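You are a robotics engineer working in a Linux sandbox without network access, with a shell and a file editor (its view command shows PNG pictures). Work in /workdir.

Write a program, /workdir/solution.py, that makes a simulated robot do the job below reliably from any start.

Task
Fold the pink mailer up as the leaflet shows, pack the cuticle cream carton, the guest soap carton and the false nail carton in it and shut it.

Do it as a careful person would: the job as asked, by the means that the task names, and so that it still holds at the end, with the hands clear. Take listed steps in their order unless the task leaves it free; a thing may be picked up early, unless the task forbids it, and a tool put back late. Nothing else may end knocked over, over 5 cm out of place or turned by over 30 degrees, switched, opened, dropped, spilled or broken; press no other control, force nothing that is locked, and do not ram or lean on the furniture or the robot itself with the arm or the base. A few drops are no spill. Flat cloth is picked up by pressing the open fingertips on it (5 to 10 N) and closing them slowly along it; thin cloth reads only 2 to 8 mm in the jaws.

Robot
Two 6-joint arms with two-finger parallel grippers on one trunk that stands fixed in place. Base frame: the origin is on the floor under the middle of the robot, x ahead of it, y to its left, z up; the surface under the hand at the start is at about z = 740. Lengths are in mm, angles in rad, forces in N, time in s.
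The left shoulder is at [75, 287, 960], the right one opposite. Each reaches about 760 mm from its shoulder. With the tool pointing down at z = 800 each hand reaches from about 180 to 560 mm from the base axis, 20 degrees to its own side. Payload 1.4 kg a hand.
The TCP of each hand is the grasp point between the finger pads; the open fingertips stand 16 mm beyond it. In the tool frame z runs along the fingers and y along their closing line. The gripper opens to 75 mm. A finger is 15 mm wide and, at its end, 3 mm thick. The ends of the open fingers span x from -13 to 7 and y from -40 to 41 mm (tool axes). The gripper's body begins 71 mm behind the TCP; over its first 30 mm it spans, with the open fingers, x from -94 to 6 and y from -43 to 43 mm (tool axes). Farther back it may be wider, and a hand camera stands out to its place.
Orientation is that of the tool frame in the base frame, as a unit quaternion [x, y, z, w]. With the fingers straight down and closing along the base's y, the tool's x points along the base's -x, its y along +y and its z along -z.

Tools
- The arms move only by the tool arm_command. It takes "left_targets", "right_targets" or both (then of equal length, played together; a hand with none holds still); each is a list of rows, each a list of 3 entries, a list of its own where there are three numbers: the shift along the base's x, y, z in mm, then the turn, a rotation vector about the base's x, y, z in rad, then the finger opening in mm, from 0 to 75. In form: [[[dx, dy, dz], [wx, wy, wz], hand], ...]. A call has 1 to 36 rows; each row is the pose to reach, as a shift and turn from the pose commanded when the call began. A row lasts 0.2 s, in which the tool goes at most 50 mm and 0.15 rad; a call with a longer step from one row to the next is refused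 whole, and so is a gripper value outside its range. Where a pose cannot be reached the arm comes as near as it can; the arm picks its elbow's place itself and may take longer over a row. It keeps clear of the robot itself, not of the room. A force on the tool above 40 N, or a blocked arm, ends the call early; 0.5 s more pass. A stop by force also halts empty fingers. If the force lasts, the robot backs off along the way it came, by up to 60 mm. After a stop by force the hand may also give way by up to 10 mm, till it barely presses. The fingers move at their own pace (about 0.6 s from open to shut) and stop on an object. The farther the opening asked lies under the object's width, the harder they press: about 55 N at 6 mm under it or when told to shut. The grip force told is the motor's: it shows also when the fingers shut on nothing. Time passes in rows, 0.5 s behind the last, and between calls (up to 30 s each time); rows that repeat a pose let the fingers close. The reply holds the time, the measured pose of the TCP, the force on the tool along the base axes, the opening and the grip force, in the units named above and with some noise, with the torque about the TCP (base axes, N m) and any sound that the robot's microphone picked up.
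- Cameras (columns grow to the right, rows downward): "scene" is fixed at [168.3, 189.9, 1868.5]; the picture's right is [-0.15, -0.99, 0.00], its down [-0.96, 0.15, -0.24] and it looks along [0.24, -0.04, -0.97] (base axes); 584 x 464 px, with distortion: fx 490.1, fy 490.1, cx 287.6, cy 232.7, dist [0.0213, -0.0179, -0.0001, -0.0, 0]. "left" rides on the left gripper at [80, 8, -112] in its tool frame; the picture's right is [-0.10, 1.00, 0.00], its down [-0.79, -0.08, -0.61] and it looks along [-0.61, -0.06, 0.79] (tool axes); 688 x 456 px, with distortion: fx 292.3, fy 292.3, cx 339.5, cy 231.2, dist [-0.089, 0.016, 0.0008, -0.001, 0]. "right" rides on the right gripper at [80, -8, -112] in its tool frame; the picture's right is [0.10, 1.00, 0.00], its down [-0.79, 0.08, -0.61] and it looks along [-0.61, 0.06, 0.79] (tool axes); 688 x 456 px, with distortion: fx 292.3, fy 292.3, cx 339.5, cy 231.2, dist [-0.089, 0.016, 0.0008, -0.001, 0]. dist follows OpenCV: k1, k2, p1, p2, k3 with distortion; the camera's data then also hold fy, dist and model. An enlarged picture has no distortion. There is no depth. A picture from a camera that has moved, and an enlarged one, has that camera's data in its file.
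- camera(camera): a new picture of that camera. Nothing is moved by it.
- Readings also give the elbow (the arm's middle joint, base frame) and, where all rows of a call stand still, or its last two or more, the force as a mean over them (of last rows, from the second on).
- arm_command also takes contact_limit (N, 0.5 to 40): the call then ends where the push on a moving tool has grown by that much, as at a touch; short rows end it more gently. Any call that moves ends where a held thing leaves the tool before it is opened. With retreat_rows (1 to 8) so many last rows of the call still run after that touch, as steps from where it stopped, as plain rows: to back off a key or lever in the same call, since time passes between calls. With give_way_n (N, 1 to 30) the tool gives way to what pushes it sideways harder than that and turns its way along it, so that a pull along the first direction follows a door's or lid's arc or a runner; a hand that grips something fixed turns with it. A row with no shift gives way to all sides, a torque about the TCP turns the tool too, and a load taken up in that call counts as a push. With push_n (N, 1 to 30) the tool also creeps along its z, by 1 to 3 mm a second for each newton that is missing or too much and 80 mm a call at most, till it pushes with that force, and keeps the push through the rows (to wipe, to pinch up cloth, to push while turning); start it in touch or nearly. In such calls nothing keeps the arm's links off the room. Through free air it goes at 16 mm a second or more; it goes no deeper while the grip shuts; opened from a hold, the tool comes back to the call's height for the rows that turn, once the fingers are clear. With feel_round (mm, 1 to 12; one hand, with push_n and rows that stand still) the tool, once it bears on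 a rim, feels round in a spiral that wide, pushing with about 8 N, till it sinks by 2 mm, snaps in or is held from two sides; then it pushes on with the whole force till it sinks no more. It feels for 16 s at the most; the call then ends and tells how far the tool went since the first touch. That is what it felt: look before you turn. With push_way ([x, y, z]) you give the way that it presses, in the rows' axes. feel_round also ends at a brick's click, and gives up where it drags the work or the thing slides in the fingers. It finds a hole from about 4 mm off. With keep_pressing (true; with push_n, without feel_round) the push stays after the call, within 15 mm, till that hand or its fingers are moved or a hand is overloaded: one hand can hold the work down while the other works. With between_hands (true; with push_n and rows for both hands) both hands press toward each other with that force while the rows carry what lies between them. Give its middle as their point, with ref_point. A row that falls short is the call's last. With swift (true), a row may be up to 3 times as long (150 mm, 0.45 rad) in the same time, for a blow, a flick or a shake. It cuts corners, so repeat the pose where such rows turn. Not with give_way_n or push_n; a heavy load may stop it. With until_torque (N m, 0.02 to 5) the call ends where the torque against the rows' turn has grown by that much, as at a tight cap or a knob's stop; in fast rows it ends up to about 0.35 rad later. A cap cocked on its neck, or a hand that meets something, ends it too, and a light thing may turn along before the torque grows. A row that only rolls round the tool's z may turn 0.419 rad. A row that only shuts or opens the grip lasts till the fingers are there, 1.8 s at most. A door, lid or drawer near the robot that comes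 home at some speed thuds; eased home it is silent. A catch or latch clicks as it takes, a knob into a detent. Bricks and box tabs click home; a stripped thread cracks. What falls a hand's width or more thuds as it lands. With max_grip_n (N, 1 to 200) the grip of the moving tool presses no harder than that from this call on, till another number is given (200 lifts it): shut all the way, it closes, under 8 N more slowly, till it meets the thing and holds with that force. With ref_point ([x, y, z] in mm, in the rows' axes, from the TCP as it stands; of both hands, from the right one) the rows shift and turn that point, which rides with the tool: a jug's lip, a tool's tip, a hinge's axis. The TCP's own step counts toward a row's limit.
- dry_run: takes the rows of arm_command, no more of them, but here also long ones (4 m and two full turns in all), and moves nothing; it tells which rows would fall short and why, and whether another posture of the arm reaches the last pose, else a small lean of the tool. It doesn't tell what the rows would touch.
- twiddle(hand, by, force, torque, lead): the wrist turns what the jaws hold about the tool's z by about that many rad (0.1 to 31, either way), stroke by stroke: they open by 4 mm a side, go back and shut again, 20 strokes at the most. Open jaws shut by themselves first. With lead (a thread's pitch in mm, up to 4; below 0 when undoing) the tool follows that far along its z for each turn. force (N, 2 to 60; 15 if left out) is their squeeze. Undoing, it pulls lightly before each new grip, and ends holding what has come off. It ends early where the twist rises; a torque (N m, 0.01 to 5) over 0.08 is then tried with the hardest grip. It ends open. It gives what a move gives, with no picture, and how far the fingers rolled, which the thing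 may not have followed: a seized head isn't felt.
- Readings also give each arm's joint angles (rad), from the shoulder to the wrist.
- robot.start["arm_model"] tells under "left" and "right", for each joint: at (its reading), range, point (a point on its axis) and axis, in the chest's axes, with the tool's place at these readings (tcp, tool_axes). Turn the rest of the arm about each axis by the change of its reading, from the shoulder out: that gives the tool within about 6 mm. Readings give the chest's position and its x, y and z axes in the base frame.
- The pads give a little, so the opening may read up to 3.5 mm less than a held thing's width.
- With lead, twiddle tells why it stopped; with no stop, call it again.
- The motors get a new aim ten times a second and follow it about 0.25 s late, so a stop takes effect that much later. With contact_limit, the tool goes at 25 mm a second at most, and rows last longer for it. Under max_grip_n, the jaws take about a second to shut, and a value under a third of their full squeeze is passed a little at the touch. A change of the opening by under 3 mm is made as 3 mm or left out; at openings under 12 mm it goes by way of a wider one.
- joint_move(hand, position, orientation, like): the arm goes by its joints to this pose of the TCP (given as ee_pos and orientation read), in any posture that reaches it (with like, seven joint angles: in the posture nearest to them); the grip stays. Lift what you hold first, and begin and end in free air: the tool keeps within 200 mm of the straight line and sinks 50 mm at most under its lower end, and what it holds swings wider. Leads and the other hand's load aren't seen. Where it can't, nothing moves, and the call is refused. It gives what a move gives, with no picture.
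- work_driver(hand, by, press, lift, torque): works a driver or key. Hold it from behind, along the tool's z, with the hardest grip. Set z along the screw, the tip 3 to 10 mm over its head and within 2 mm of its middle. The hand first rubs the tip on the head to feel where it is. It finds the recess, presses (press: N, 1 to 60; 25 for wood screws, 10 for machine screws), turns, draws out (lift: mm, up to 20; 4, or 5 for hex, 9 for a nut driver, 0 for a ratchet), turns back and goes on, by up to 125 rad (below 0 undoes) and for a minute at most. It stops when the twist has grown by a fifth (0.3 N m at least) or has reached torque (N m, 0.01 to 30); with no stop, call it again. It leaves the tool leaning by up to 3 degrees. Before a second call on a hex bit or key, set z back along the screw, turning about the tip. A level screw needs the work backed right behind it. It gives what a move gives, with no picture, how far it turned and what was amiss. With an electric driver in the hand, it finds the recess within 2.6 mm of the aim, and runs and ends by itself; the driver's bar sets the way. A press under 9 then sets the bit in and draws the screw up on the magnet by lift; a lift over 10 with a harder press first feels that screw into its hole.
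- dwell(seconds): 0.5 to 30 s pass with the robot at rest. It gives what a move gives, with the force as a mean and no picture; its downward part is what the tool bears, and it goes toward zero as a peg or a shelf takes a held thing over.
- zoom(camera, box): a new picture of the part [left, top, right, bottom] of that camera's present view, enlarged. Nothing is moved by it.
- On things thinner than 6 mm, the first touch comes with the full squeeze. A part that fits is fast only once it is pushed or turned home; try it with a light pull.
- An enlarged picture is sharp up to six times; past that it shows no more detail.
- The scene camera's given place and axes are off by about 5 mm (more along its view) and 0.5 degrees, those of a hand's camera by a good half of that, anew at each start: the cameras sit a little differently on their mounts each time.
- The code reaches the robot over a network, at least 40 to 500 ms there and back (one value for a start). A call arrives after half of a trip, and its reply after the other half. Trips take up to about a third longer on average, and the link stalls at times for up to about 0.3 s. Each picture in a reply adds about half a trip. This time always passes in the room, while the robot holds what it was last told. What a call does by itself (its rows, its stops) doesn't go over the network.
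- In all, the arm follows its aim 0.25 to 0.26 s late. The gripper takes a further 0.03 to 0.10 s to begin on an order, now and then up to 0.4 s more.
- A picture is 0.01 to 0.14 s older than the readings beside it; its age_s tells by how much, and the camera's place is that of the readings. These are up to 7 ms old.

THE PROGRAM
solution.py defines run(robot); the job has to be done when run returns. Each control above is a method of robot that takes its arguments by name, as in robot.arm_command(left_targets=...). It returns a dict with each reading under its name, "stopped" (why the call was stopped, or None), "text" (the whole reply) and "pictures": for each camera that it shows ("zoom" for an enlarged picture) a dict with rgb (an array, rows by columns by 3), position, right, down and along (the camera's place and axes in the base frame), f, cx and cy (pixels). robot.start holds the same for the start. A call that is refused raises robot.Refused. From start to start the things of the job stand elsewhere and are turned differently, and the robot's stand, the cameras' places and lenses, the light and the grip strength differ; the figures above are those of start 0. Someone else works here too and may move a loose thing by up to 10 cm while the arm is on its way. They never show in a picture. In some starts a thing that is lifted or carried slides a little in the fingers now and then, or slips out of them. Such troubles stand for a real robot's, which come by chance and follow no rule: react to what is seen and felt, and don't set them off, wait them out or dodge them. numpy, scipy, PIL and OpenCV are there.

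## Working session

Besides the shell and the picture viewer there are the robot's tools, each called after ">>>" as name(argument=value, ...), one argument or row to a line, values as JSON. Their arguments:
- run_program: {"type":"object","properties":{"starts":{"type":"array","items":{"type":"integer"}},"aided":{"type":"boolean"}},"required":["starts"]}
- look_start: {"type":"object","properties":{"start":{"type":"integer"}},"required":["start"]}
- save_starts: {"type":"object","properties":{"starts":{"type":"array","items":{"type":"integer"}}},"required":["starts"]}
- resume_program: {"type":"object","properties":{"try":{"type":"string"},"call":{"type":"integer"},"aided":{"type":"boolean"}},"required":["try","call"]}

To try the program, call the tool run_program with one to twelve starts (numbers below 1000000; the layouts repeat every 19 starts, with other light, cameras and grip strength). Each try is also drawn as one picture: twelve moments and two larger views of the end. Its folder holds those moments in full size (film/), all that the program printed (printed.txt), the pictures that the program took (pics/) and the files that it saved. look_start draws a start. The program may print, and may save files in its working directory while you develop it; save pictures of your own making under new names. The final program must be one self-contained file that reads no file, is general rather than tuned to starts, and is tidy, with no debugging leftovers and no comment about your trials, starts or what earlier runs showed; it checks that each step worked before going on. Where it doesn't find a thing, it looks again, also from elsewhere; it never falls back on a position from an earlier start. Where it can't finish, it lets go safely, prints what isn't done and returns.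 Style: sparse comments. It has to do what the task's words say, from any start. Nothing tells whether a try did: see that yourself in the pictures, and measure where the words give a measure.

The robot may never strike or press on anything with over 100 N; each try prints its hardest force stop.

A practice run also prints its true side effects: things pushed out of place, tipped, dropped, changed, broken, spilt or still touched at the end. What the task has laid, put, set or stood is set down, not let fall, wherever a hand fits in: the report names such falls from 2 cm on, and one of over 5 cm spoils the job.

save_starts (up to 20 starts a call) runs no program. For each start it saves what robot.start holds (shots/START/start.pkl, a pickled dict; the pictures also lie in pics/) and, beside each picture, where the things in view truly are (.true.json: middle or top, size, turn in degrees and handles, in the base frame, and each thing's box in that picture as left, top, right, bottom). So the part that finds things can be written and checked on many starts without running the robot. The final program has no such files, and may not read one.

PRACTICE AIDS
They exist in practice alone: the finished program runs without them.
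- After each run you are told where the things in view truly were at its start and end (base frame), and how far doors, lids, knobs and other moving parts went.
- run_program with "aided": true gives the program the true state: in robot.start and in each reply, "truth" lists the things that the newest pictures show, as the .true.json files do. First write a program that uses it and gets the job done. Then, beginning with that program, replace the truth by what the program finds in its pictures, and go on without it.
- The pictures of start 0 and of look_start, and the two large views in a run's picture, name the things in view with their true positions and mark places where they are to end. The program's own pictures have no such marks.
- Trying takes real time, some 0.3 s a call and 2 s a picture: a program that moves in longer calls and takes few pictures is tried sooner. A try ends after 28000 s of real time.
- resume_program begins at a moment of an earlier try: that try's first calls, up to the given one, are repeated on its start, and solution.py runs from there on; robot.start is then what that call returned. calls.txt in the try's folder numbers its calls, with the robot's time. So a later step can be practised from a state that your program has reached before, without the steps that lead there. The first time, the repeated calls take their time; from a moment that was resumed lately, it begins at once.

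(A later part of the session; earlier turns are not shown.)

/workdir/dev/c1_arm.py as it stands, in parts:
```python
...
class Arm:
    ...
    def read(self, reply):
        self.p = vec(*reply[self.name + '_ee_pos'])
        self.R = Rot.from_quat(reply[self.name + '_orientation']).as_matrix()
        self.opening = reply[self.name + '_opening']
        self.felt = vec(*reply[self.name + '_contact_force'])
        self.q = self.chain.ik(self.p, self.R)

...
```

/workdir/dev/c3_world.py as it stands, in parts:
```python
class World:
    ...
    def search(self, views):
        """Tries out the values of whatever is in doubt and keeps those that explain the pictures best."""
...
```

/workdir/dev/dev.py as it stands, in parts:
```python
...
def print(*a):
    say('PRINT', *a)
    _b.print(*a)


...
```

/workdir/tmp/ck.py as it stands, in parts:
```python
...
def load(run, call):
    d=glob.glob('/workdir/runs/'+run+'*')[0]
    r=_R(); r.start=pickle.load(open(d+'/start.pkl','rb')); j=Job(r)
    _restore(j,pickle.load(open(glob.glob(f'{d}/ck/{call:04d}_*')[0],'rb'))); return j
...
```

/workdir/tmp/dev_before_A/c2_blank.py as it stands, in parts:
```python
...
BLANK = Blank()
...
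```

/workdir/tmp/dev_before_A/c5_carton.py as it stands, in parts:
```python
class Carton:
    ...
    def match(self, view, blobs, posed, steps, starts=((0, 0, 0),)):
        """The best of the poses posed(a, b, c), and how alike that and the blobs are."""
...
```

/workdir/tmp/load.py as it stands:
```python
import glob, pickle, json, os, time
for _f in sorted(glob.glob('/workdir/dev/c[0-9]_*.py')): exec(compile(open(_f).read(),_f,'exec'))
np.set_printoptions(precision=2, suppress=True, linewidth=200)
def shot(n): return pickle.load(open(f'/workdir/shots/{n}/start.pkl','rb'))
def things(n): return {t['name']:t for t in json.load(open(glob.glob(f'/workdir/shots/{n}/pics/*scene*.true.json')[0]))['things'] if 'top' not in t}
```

```bash
cd /workdir; cat > tmp/tip.py <<'E'
import sys,glob,re,pickle
import numpy as np
for pat in sys.argv[1:]:
  for d in sorted(glob.glob('/workdir/runs/'+pat+'*')):
    cks=sorted(glob.glob(d+'/ck/*'))
    for a,b in zip(cks,cks[1:]):
        if 'tip_floor' not in a: continue
        s,t=(pickle.load(open(f,'rb')) for f in (a,b))
        tr=[l for l in open(d+'/trace.txt') if 'sweep<tip_floor' in l and s['count']<int(re.match(r'\[(\d+)',l)[1])<t['count']]
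        if len(tr)<3: continue
        nums=lambda l,k:[float(v) for v in re.search(k+r' \[([^\]]*)\]',l)[1].split()]
        print(d.split('/')[-1].replace('start',''),f"front {s['x'][4]:.0f}->{t['x'][4]:.0f}", 'back',' '.join(f"{u['truth']['back'][1]['now']:.0f}" for u in (s,t) if 'back' in u['truth']),
              'first',nums(tr[0],'tip')[::2],'bite',nums(tr[1],'tip')[::2],'F',nums(tr[1],' F')[0],'top err',nums(tr[2],'err')[::2], 'cal', np.degrees(s['x'][29]).round(1))
E
python3 tmp/tip.py 093 095 096 100; grep -n "== peel_side" runs/100_start37/log.txt | head -3; python3 -c "
exec(open('/workdir/tmp/load.py').read()); print(BLANK.index)"
```

```text
093_11 front 12->17 back -0 32 first [-117.3, 0.7] bite [-111.2, 1.3] F -5.9 top err [6.5, 1.3] cal 0.9
093_16 front 11->16 back -0 32 first [-118.4, 1.2] bite [-111.6, 1.7] F -3.7 top err [5.6, 1.5] cal 2.1
093_17 front 9->15 back -0 32 first [-119.5, -1.6] bite [-111.1, 2.8] F -4.9 top err [5.2, 3.0] cal 1.2
093_5 front 12->19 back -0 32 first [-118.9, 1.4] bite [-111.5, 2.4] F -5.2 top err [7.4, 2.8] cal -0.0
095_2 front 9->10 back -0 33 first [-117.1, -0.9] bite [-111.1, 3.5] F -5.3 top err [4.0, 2.6] cal 2.4
095_3 front 12->17 back -0 31 first [-118.5, 0.6] bite [-110.2, 2.3] F -4.9 top err [5.8, 3.0] cal 1.4
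095_4 front 10->15 back -0 32 first [-117.0, 1.0] bite [-111.2, 1.0] F -6.0 top err [6.8, 1.5] cal -0.1
095_6 front 9->15 back -0 33 first [-117.9, 0.9] bite [-111.7, 1.6] F -6.3 top err [7.6, 2.4] cal -0.2
095_7 front 11->15 back -0 32 first [-116.1, 1.1] bite [-112.6, 1.5] F -5.8 top err [5.7, 1.2] cal 1.7
095_9 front 11->17 back -0 32 first [-119.7, 0.2] bite [-111.3, 1.1] F -5.5 top err [8.7, 2.4] cal -2.9
096_1 front 13->18 back -0 33 first [-119.9, 1.6] bite [-110.0, 2.2] F -3.6 top err [4.2, 2.1] cal 4.6
096_19 front 11->16 back -0 33 first [-115.5, 1.1] bite [-112.2, 2.6] F -6.3 top err [5.8, 2.0] cal 0.6
096_29 front 11->16 back -0 32 first [-117.9, 0.3] bite [-110.8, 1.4] F -4.6 top err [8.0, 2.2] cal 1.2
096_31 front 15->20 back -0 32 first [-119.5, 4.1] bite [-111.5, 5.7] F -3.6 top err [4.4, 2.9] cal -1.7
096_32 front 11->15 back -0 31 first [-117.5, 4.0] bite [-110.5, 0.5] F -3.0 top err [6.7, -0.0] cal 0.2
096_34 front 13->17 back -0 32 first [-116.2, 2.0] bite [-109.7, 3.1] F -4.6 top err [5.4, 3.4] cal 1.5
096_36 front 13->18 back -0 32 first [-118.4, 1.4] bite [-110.3, 2.6] F -5.7 top err [7.2, 1.7] cal 1.2
096_37 front 10->14 back -0 33 first [-117.8, 0.4] bite [-111.0, 2.1] F -5.3 top err [6.6, 2.8] cal 4.1
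096_8 front 11->15 back -0 32 first [-116.5, 2.4] bite [-111.3, 0.5] F -5.8 top err [6.9, 0.9] cal 5.6
100_1 front 11->16 back -0 32 first [-119.4, -1.1] bite [-111.3, 3.0] F -1.3 top err [5.2, 3.2] cal 4.1
100_29 front 8->13 back -0 33 first [-118.9, 0.0] bite [-111.9, 0.8] F -6.4 top err [5.5, 1.0] cal 1.0
100_31 front 15->22 back -0 31 first [-118.9, 3.7] bite [-111.0, 4.8] F -5.6 top err [6.8, 3.0] cal -2.0
100_32 front 12->17 back -0 5 first [-117.5, 1.6] bite [-109.2, 1.7] F -5.1 top err [11.9, 1.4] cal -0.3
100_32 front 17->19 back 5 32 first [-116.7, 17.6] bite [-107.0, 19.0] F -2.5 top err [8.1, 1.2] cal -0.3
100_33 front 9->13 back -0 33 first [-118.1, 0.1] bite [-112.3, 2.1] F -5.3 top err [6.1, 2.3] cal -4.5
100_37 front 12->16 back -0 7 first [-116.5, 0.4] bite [-109.9, 1.8] F -5.2 top err [11.7, 3.2] cal 3.9
100_37 front 16->17 back 7 32 first [-118.4, 18.7] bite [-106.8, 19.2] F -7.6 top err [7.4, 1.3] cal 3.9
100_5 front 12->17 back -0 32 first [-117.2, 1.6] bite [-112.2, 1.8] F -6.1 top err [6.5, 1.0] cal -0.4
100_8 front 16->20 back -0 3 first [-118.9, 4.8] bite [-109.6, 5.5] F -3.5 top err [12.1, 3.4] cal 6.1
100_8 front 20->20 back 3 5 first [-117.7, 16.7] bite [-106.8, 19.3] F -3.3 top err [13.4, 3.6] cal 6.1
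100_8 front 20->22 back 5 31 first [-115.7, 19.4] bite [-106.5, 19.5] F -6.9 top err [5.7, 1.0] cal 6.1
93:[528] == peel_side_1 t=791 cpu=30
96:[557] == peel_side_1 t=829 cpu=31
99:[585] == peel_side_1 t=866 cpu=32
{'floor': 0, 'front': 1, 'back': 2, 'lid': 3, 'flap': 4, 'fearL': 5, 'bearL': 6, 'wingL': 7, 'outerL': 8, 'topL': 9, 'innerL': 10, 'fearR': 11, 'bearR': 12, 'wingR': 13, 'outerR': 14, 'topR': 15, 'innerR': 16}
```

```bash
cd /workdir; ls dev; wc -l dev/c*.py dev/dev.py; cat dev/mk.sh; cat dev/c0_base.py dev/c1_arm.py
```

```text
c0_base.py
c1_arm.py
c2_blank.py
c3_world.py
c4_room.py
c5_carton.py
c6_bench.py
c7_strokes.py
c8_job.py
dev.py
ed.py
lg.sh
mk.sh
mont.py
old
pv.sh
sum.py
tr.sh
    76 dev/c0_base.py
   282 dev/c1_arm.py
   204 dev/c2_blank.py
   255 dev/c3_world.py
    86 dev/c4_room.py
    74 dev/c5_carton.py
   343 dev/c6_bench.py
   153 dev/c7_strokes.py
   485 dev/c8_job.py
   245 dev/dev.py
  2203 total
#!/bin/bash
# mk.sh [-o] [-s stop_regex] [-r run_prefix call] | mk.sh final
cd /workdir
if [ "$1" = final ]; then cat dev/c[0-9]_*.py > solution.py; python3 -m py_compile solution.py; exit; fi
O=False; S=; R=; P=
while [ -n "$1" ]; do case $1 in
 -o) O=True; shift;; -p) P=$2; shift 2;; -s) S=$2; shift 2;;
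 -r) R=$(ls -d /workdir/runs/$2*/ck/$(printf %04d $3)_* | head -1); echo $R; shift 3;; esac; done
cat dev/c[0-9]_*.py dev/dev.py > solution.py
echo "OVERRIDE, STOP, RESUME, PROBE = $O, '$S', '$R', '$P'" >> solution.py
python3 -m py_compile solution.py
"""Folds the pink mailer, packs the three cartons in it and shuts it."""
import heapq
import re
from contextlib import contextmanager, suppress
from itertools import product

import cv2
import numpy as np
from scipy.spatial.distance import cdist
from scipy.spatial.transform import Rotation as Rot

TABLE = 740.0
BOARD = 2.8
X, Y, UP = np.eye(3)
DOWN = np.diag([-1.0, 1.0, -1.0])
SIDE = {1: 'L', -1: 'R'}


class Failed(Exception):
    """A step that could not be done."""


class Blocked(Failed):
    """A move that the robot cut short."""


def vec(*values):
    return np.array(values, float)


def norm(v):
    return np.linalg.norm(v, axis=-1)


def unit(v):
    return v / (norm(v)[..., None] + 1e-9)


def turn(axis, degrees):
    return Rot.from_rotvec(axis * np.radians(degrees)).as_matrix()


def rv(rotvec):
    return Rot.from_rotvec(rotvec).as_matrix()


def log(R):
    return Rot.from_matrix(R).as_rotvec()


def rz(degrees):
    c, s = np.cos(np.radians(degrees)), np.sin(np.radians(degrees))
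    return np.array([[c, -s, 0], [s, c, 0], [0, 0, 1]])


def heading(degrees):
    return rz(degrees)[:, 0]


def bearing(v):
    return np.degrees(np.arctan2(v[1], v[0]))


def wrap(degrees):
    return (degrees + 180) % 360 - 180


def ramp(value, start, end):
    return float(np.clip((value - start) / (end - start), 0, 1))


def aimed(facing=0.0, ahead=0.0, left=0.0):
    """A hand whose camera is opposite to `facing`, its fingertips swung ahead and to the left."""
    return rz(facing) @ turn(Y, -ahead) @ turn(X, left) @ DOWN


class Chain:
    """An arm's kinematics in closed form: a swivel, three pitch joints, a wrist swing and a roll."""

    STRAIGHT = 0.3

    def __init__(self, model, chest):
        joints = [0, 1, 3, 4, 5, 6]
        at, limits, point, axis = (np.array(model[k], float)[joints] for k in ('at', 'range', 'point', 'axis'))
        point, tcp = point + chest, np.add(model['tcp'], chest)
        R = Rot.from_matrix(np.transpose(model['tool_axes'])).as_matrix()
        self.foot = point[0] * (1, 1, 0)
        swivel = bearing(axis[1]) - 90
        radial = heading(swivel)
        wrist = point[5] + axis[5] * ((point[4] - point[5]) @ axis[5])
        self.tool = (tcp - wrist) @ R
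        wrist_angles = Rot.from_matrix(rz(-swivel) @ R @ DOWN).as_euler('YXZ')
        plane = [(p - self.foot) @ radial - 1j * p[2] for p in (*point[1:4], wrist)]
        self.shoulder, self.links = plane[0], np.diff(plane)
        self.links[2] *= np.exp(-1j * wrist_angles[0])
        self.bend = np.angle(self.links[1] / self.links[0])
        self.zero = vec(np.radians(swivel), 0, 0, *wrist_angles)
        sign = np.sign([axis[0, 2], 1, 1, 1, axis[4] @ radial, -axis[5] @ R[:, 2]])
        self.limits = np.sort(self.zero[:, None] + sign[:, None] * (limits - at[:, None]), axis=1)
        self.limits[2] = self.STRAIGHT - self.bend, 2.98 - at[2]

    def fk(self, q):
        """Tool position and rotation, and a point on and the direction of each joint axis."""
        pitch = np.cumsum(q[1:4])
        plane = self.shoulder + np.cumsum([0, *(self.links * np.exp(1j * pitch))])
        swivel = rz(np.degrees(q[0]))
        points = self.foot + np.outer(plane.real, swivel[:, 0]) - np.outer(plane.imag, UP)
        R = swivel @ Rot.from_euler('YXZ', [pitch[2], q[4], q[5]]).as_matrix() @ DOWN
        swing = swivel[:, 0] * np.cos(pitch[2]) - UP * np.sin(pitch[2])
        axes = np.array([UP, *[swivel[:, 1]] * 3, swing, -R[:, 2]])
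        return points[3] + R @ self.tool, R, np.array([self.foot, *points, points[3]]), axes

    def ik(self, p, R):
        wrist = p - R @ self.tool - self.foot
        swivel = bearing(wrist)
        pitch, swing, roll = Rot.from_matrix(rz(-swivel) @ R @ DOWN).as_euler('YXZ')
        span = np.hypot(*wrist[:2]) - 1j * wrist[2] - self.shoulder - self.links[2] * np.exp(1j * pitch)
        a, b = abs(self.links[:2])
        elbow = np.arccos(np.clip((abs(span) ** 2 - a * a - b * b) / (2 * a * b), -1, 1)) - self.bend
        upper = np.angle(span / (self.links[0] + self.links[1] * np.exp(1j * elbow)))
        return vec(np.radians(swivel), upper, elbow, pitch - upper - elbow, swing, roll)

    def slack(self, q):
        return np.minimum(q - self.limits[:, 0], self.limits[:, 1] - q)


class Pose:
    """Where a fingertip is to be: finger 0 is the middle, +1 and -1 the pads on either side."""

    def __init__(self, tip, R, grip=0.0, finger=0, force=(0, 0, 0), squeeze=0.0):
        self.tip, self.R, self.grip, self.finger = np.array(tip, float), R, grip, finger
        self.force, self.squeeze = np.array(force, float), squeeze

    @property
    def offset(self):
        return vec(0, self.finger * self.grip / 2, 18)

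    @property
    def tcp(self):
        return self.tip - self.R @ self.offset

    def resting(self):
        """Raised so that the fingertip's lowest corner is at the height given for the tip."""
        sides = [self.finger * 3, 0] if self.finger else [-3 - self.grip / 2, 3 + self.grip / 2]
        return self.but(-UP * min(self.R[2] @ (x, y, 0) for x in (-4, 6) for y in sides))

    def but(self, shift=(0, 0, 0), **changes):
        return Pose(**{**vars(self), 'tip': self.tip + shift, **changes})

    def toward(self, other, share):
        def mix(a, b):
            return a + (b - a) * share
        return Pose(mix(self.tip, other.tip), rv(log(other.R @ self.R.T) * share) @ self.R,
                    mix(self.grip, other.grip), mix(self.finger, other.finger), mix(self.force, other.force),
                    other.squeeze)


class Arm:
    """One arm with the errors of its readings: joint zeros, sag, the base's place, the camera's, and its reach."""

    GIVE = 1e-3 / vec(330, 330, 330, 17, 11.5, 11.5)
    FLEX = 1e-3 / 1100
    FRICTION = np.radians([0.12, 0.15, 0.15, 0.33, 0.33, 0.4])
    PLAY = np.radians(0.08)
    SPREAD = np.r_[np.radians([1, 1, 1, 2.5, 1.5, 2.5]), [1e-5] * 2, np.radians([0.8] * 3), [8] * 3,
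                   np.radians([0.4] * 3), [2.5] * 3, 15]

    def __init__(self, name, start):
        self.name = name
        self.chain = Chain(start['arm_model'][name], vec(*start['chest position']).round(-1))
        self.error = np.zeros(len(self.SPREAD))
        self.lead = np.zeros(6)
        self.read(start)
        self.let_rest()
        self.goal = self.now(Pose(UP, DOWN, self.opening))
        self.trail = []

    def read(self, reply):
        self.p = vec(*reply[self.name + '_ee_pos'])
        self.R = Rot.from_quat(reply[self.name + '_orientation']).as_matrix()
        self.opening = reply[self.name + '_opening']
        self.felt = vec(*reply[self.name + '_contact_force'])
        self.q = self.chain.ik(self.p, self.R)

    def let_rest(self, force=(0, 0, 0)):
        """The reading tells what the motors were last told, but for friction and for a push that they keep up."""
        self.told = self.chain.fk(self.q + self.lead + self.GIVE * self.torque(self.q, Pose(UP, DOWN, force=force)))[:2]

    def relax(self, force=(0, 0, 0)):
        self.let_rest(force)
        self.goal = self.now()

    def levers(self, q):
        p, _, points, _ = self.chain.fk(q)
        return (p - points[1:3]) @ heading(np.degrees(q[0])) - 300

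    def stretch(self, q, points):
        return unit(points[3] - points[1]) / (1 + ((q[2] + self.chain.bend) / 0.5) ** 2)

    def true(self, read):
        q = read + self.error[:6] + self.PLAY * -self.lead / self.FRICTION
        q[1:3] += self.error[6:8] * self.levers(q)
        p, R, points, _ = self.chain.fk(q)
        p = p + self.error[20] * self.stretch(read, points)
        base, pivot = rv(self.error[8:11]), self.chain.foot + UP * 900
        return base @ (p - pivot) + pivot + self.error[11:14], base @ R

    def twists(self, eye, eye_axes):
        """How each error turns and shifts the hand's camera."""
        _, _, points, axes = self.chain.fk(self.q)
        turn = np.r_[axes, axes[1:3] * self.levers(self.q)[:, None], np.eye(3), np.zeros((3, 3)),
                     eye_axes.T, np.zeros((4, 3))]
        about = np.r_[points, points[1:3], [self.chain.foot + UP * 900] * 6, [eye] * 7]
        shift = np.cross(about, turn)
        shift[11:14], shift[17:20], shift[20] = np.eye(3), eye_axes.T, self.stretch(self.q, points)
        return np.c_[turn, shift]

    def eye(self, p, R):
        """The true place of the camera that is read at p, R."""
        tcp, tool = self.true(self.q - self.FLEX * self.torque(self.q, self.goal))
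        fix = tool @ self.R.T
        return tcp + fix @ (p - self.p + R @ self.error[17:20]), fix @ R @ rv(self.error[14:17])

    def now(self, like=None):
        """The true present pose, told by the same fingertip as the goal."""
        like = like or self.goal
        p, R = self.true(self.q - self.FLEX * self.torque(self.q, like))
        return like.but(tip=p + R @ like.offset, R=R, force=(0, 0, 0))

    def torque(self, q, pose):
        p, R, points, axes = self.chain.fk(q)
        return np.cross(axes, p + R @ pose.offset - points) @ pose.force

    def joints(self, pose):
        p, R = pose.tcp, pose.R
        for _ in range(3):
            q = self.chain.ik(p, R)
            true_p, true_R = self.true(q)
            p, R = p + pose.tcp - true_p, pose.R @ true_R.T @ R
        return self.chain.ik(p, R)

    def reaches(self, *poses, slack=0.03):
        return all(self.chain.slack(self.joints(pose)).min() > slack for pose in poses)

    def leaned(self, pose):
        """The pose with the fingers swung outward as far as it takes to reach it."""
        axis = np.cross(heading(bearing(pose.tip - self.chain.foot)), UP)
        for lean in range(0, 65, 3):
            tried = pose.but(R=turn(axis, lean) @ pose.R)
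            if self.chain.slack(self.joints(tried))[:4].min() > 0.05:
                return tried
        return pose

    def rows(self, poses):
        """Rows that lead the soft joints through the poses, ahead by their friction and the force."""
        out = []
        (p0, R0), before = self.told, self.joints(self.goal)
        for pose in poses:
            q = self.joints(pose)
            self.lead = np.clip(self.lead + 3 * (q - before), -self.FRICTION, self.FRICTION)
            before = q
            p, R = self.chain.fk(q + self.lead + (self.GIVE + self.FLEX) * self.torque(q, pose))[:2]
            shift, spin = p - self.told[0], log(R @ self.told[1].T)
            share = 1 / max(1, norm(shift) / 49, norm(spin) / 0.145)
            p, R = self.told = self.told[0] + share * shift, rv(share * spin) @ self.told[1]
            out.append([(p - p0).tolist(), log(R @ R0.T).tolist(), float(np.clip(pose.grip - pose.squeeze, 0, 75))])
        self.goal = poses[-1]
        return out


class Arms:
    """Both arms, moved in true coordinates."""

    def __init__(self, robot):
        self.robot = robot
        self.left, self.right = self.both = Arm('left', robot.start), Arm('right', robot.start)
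        self.clicks = 0

    def call(self, control, **arguments):
        try:
            reply = getattr(self.robot, control)(**arguments)
        except self.robot.Refused as refusal:
            raise Failed(f'the robot refused: {refusal}') from None
        if 'left_ee_pos' in reply:
            for arm in self.both:
                arm.read(reply)
        self.clicks += len(re.findall(r'heard.*click', reply['text']))
        return reply

    def move(self, paths, speed=35.0, **options):
        """Plays {arm: poses}, speed in mm a row."""
        steps = {}
        for arm, path in paths.items():
            steps[arm] = []
            for at, pose in zip([arm.goal, *path], path):
                n = int(np.ceil(max(norm(pose.tcp - at.tcp) / speed, norm(pose.force - at.force) / 3, 0.5,
                                    norm(log(pose.R @ at.R.T)) / min(0.11, 0.015 * speed))))
                steps[arm] += [at.toward(pose, (i + 1) / n) for i in range(n)]
            if not arm.reaches(*steps[arm], slack=0):
                raise Failed(f'the {arm.name} hand cannot reach {path[-1].tip.round()}')
        count = max(map(len, steps.values()))
        first = 0
        while first < count:
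            rows = range(first, min(count, first + 36))
            parts = {arm: [poses[min(i, len(poses) - 1)] for i in rows] for arm, poses in steps.items()}
            before = [(arm.told, arm.goal) for arm in parts]
            try:
                targets = {arm.name + '_targets': arm.rows(part) for arm, part in parts.items()}
                reply = self.call('arm_command', **targets, **options)
            except Failed:
                for arm, state in zip(parts, before):
                    arm.told, arm.goal = state
                raise
            stop = reply['stopped'] or ''.join(re.findall(r'.*out of reach.*', reply['text']))
            row = re.search(r'row (\d+)', stop)
            played = int(row[1]) if row else len(rows)
            for arm, part in parts.items():
                arm.trail += part[:played]
            first += played
            if reply['stopped']:
                self.take_up(steps, stop)
                first = min(first, count - 1)
            elif stop:
                for arm in parts:
                    arm.relax(arm.trail[-1].force)
            if stop and 'left the tool' not in stop:
                raise Blocked(stop)

    def take_up(self, moving, stop):
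        """After a stop the arms that moved rest where they are; the other is told again if it has given way."""
        for arm in moving:
            arm.lead = np.zeros(6)
            arm.relax()
        for arm in self.both:
            goal, push = arm.goal, -UP * max(arm.felt[2], 0)
            if arm not in moving and (arm.name in stop or push[2] > goal.force[2] / 2):
                arm.relax(push)
                arm.goal.force = push
                self.move({arm: [goal]})

    def swing(self, ways):
        """Takes the hands along {arm: stations} by turning each joint evenly."""
        paths = {arm: [] for arm in ways}
        for arm, way in ways.items():
            arm.relax()
            arm.trail = [arm.goal]
            for start, end in zip([arm.goal, *way], way):
                a, b = arm.joints(start), arm.joints(end)
                for share in np.linspace(0, 1, int(abs(b - a).max() / 0.09) + 2)[1:]:
                    (p, R), pose = arm.true(a + share * (b - a)), start.toward(end, share)
                    paths[arm].append(pose.but(tip=p + R @ pose.offset, R=R))
                paths[arm].append(end)
            paths[arm].append(way[-1])
        self.move(paths, 45)
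        for arm in ways:
            arm.trail = [arm.goal]
```

```bash
cd /workdir; cat dev/c7_strokes.py
```

```text
class Arc:
    """The circle that a panel's edge follows about a level hinge, against a moment in N mm."""

    def __init__(self, hinge, out, radius, moment=0.0):
        self.pivot, self.out, self.radius, self.moment = vec(*hinge, BOARD / 2), out, radius, moment

    def way(self, angle):
        return self.out * np.cos(np.radians(angle)) + UP * np.sin(np.radians(angle))

    def at(self, angle, short=0.0, behind=BOARD / 2):
        return self.pivot + (self.radius - short) * self.way(angle) - behind * self.way(angle + 90)

    def aimed(self, finger, lean, ahead=0.0):
        """A hand that closes in the arc's plane, that finger outermost, its tips swung inward by lean."""
        return turn(np.cross(UP, self.out), lean) @ aimed(bearing(self.out) - 90 * finger, ahead)


def peel(hand, arc, finger, lifts, inset, squeeze, ahead=0.0):
    """Pins a flat panel down at its hinge with one finger and levers its edge up with the other."""
    def pose(angle, grip, squeeze=0):
        return Pose(foot, arc.aimed(finger, 3 - angle, ahead), grip, -finger, -UP * 15, squeeze).resting()

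    foot = arc.pivot - arc.out * inset + UP * BOARD / 2
    on = pose(3, 75).but(force=(0, 0, 0))
    hand.approach(on.but(UP * 40))
    hand.land(on, 15)
    foot = foot + hand.goal.tip - on.tip
    push, span = dict(push_n=20, push_way=[0, 0, -1]), arc.radius + inset
    for lift in lifts:
        hand.move(*[pose(0, 75)] * 3, **push)
        hand.move(*[pose(0, span, 20)] * 7, max_grip_n=squeeze, **push)
        hand.move(pose(lift, span, 20), speed=6, **push)
        hand.move(pose(lift / 2, span, 20), pose(lift / 3, 75), pose(lift / 3, 75), pose(0, 75), speed=3, **push)
    hand.leave(UP * 40)


def sweep(hand, arc, finger, start, top, end, leans, grips, bite, depth, gap=6):
    """Sets a pad against a raised edge, swings that over to `top` and lets it back as far as `end`."""
    def pose(angle, share, held):
        lean = np.interp(angle, *leans)
        push = arc.way(angle + 90) * arc.moment / arc.radius * share - arc.way(angle) * bite * ramp(angle, 70, 30) * held
        return Pose(arc.at(angle) - depth * arc.way(max(90 - lean, angle)), arc.aimed(finger, lean),
                    np.interp(angle, *grips), finger, push)

    first = pose(start, 0, 0).but(arc.out * gap)
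    hand.approach(first.but(UP * 50))
    hand.move(first, first)
    hand.settle()
    hand.move(*[pose(start, 0.3, 0.8)] * 3, speed=6)
    hand.move(*(pose(a, ramp(a, start - 20, start + 20), 1) for a in np.linspace(start, top, 30)), speed=12)
    if end < top:
        hand.move(*(pose(a, ramp(a, end, top), 0) for a in np.linspace(top, end, 12)), speed=20)
        hand.leave(arc.out * 6 + UP * (depth + 15))


def overbend(hand, pose, pushes):
    """Forces a wall over, step by step, until its ears give; then eases it back upright."""
    for angle, newtons in pushes:
        try:
            hand.move(pose(angle, newtons), speed=4)
        except Blocked:
            break
    hand.move(*(pose(a, 4.5 * ramp(a, 85, 160)) for a in np.linspace(angle, 79, 14)), speed=12)


def flat_way(angle):
    return heading(angle)[:2]


def on_side(outer, top, inner, r):
    """Width and height of a point on the inner wall's outside, r from its hinge."""
    angle = outer + top + inner
    return (vec(88.3, BOARD / 2) + 63.1 * flat_way(outer) + 6.6 * flat_way(outer + top) + r * flat_way(angle)
            - BOARD / 2 * flat_way(angle + 90))


def side_pose(s, at, lean, grip, finger, force=(0, 0)):
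    """A hand that closes across a side wall, its tips swung inward by lean; finger 1 is the outer one."""
    x, ahead = (-18, 22 + 0.6 * max(0, lean - 28)) if s > 0 else (-12, 28)
    return Pose((x, s * at[0], at[1]), turn(-s * X, lean) @ aimed(0, ahead), grip, finger * s,
                (0, s * force[0], force[1]))


def lift_side(hand, s, outer, inner):
    """Lifts a side flap upright by its peeled edge, so that it stays half raised."""
    def pose(angle, share, inward=0.0):
        angles = angle, 7 * share, inner + 9 * share
        slope = sum(angles)
        lean = np.interp(slope, (10, 80, 150), (32, 22, 30))
        at = on_side(*angles, 60.4) - np.interp(slope, (20, 90), (7, 15)) * flat_way(max(90 - lean, slope))
        return side_pose(s, at, lean, np.interp(slope, (30, 70), (50, 28)), 1,
                         1.3 * share * flat_way(slope + 90) - inward * flat_way(angle + 4))

    hook = pose(outer, 0, 2.5)
    on, level = hook.but(s * Y * 10, force=(0, 0, 0)), 0 * UP
    hand.approach(on.but(UP * 40))
    if hook.tip[2] < 14:
        on = on.but(-UP * on.tip[2]).resting()
        hand.land(on, 4)
        level = UP * (hand.goal.tip[2] - on.tip[2])
    hand.move(*[on.but(level + UP)] * 2)
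    hand.settle()
    hand.move(*[hook.but(UP * (hand.goal.tip[2] - hook.tip[2]))] * 3, speed=5)
    hand.move(*(pose(a, ramp(a, outer, outer + 25), 2.5 * ramp(a, 45, 15)).but(level)
                for a in np.linspace(outer + 2, 88, 16)), speed=9)
    hand.move(*(pose(a, ramp(a, 42, 88)) for a in np.linspace(88, 36, 8)), speed=12)
    hand.leave(s * Y * 25 + UP * 20)


def roll_side(hand, s, outer, top, inner):
    """Stands the outer wall up and rolls the inner one down, the other finger propping the outer wall.

    The push starts close to the two creases: farther out only the inner one would bend.
    """
    def pose(outer, top, inner, lean, force, r=15, grip=None):
        at = on_side(outer, top, inner, r)
        return side_pose(s, at, lean, grip or (91.2 - at[0]) / np.cos(np.radians(lean)), -1, force)

    first = pose(outer, top, inner, 55, (0, 0), grip=30)
    hand.approach(first.but(s * Y * 45 + UP * 22))
    hand.move(*[first.but(s * Y * 12)] * 2)
    hand.settle()
    rise = [pose(a, top + 3 * k, inner + 3 * k, 55, k * 1.8 * flat_way(a + 100), grip=30)
            for a, k in zip(np.linspace(outer, 89, 8), np.minimum(np.arange(8) / 3, 1))]
    curl = [pose(90, a, max(inner, 16) + a / 10, lean, force, r) for a, lean, force, r in (
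        (22, 53, (-5, -3.5), 15), (45, 43, (-3.5, -5), 15), (68, 30, (-2.5, -5.5), 16), (90, 15, (-2.5, -5.5), 19))]
    for part in (rise, curl[:2], curl[2:],
                 [pose(90, 92, 45, 5, (-3, -4), 25), pose(90, 92, 60, 0, (-4, -3), 31)],
                 [pose(90, 92, 70, 0, (-5, -2), 34), pose(90, 92, 80, 0, (-6, -2), 36)]):
        hand.move(*part, speed=6, max_grip_n=30)


def seat_side(hand, s):
    """Pinches the rolled wall low down, draws its tab into the slot and presses its top flat."""
    astride = side_pose(s, (80, 30), 0, 29, 0)
    hand.move(astride, astride, *[astride.but(-UP * 13)] * 2, speed=4)
    hand.settle()
    low = astride.but(s * Y * 5 - UP * 13, grip=0)
    hand.move(*[low] * 7, max_grip_n=36)
    for squeeze, sink in ((15, 4), (8, 7)):
        with suppress(Blocked):
            hand.move(hand.goal, hand.goal, *[low.but(-UP * sink, force=(0, s * 3, -1.6 * squeeze))] * 3,
                      speed=2, max_grip_n=squeeze)
    hand.move(hand.now().but(grip=0), *[hand.now().but(grip=30)] * 4)
    on = side_pose(s, (72, 66), 38, 0, 0).but(X * 10)
    hand.move(hand.goal.but(UP * 74), on.but(UP * 18), on.but(UP * 18))
    hand.move(on.but(UP * 7), on.but(UP * 7))
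    hand.settle()
    hand.move(on, on.but(force=-UP * 10), speed=4)
    hand.move(on.but(-UP * 2, force=-UP * 19))
    hand.move(on.but(UP * 16), on.but(UP * 18, R=astride.R))
```

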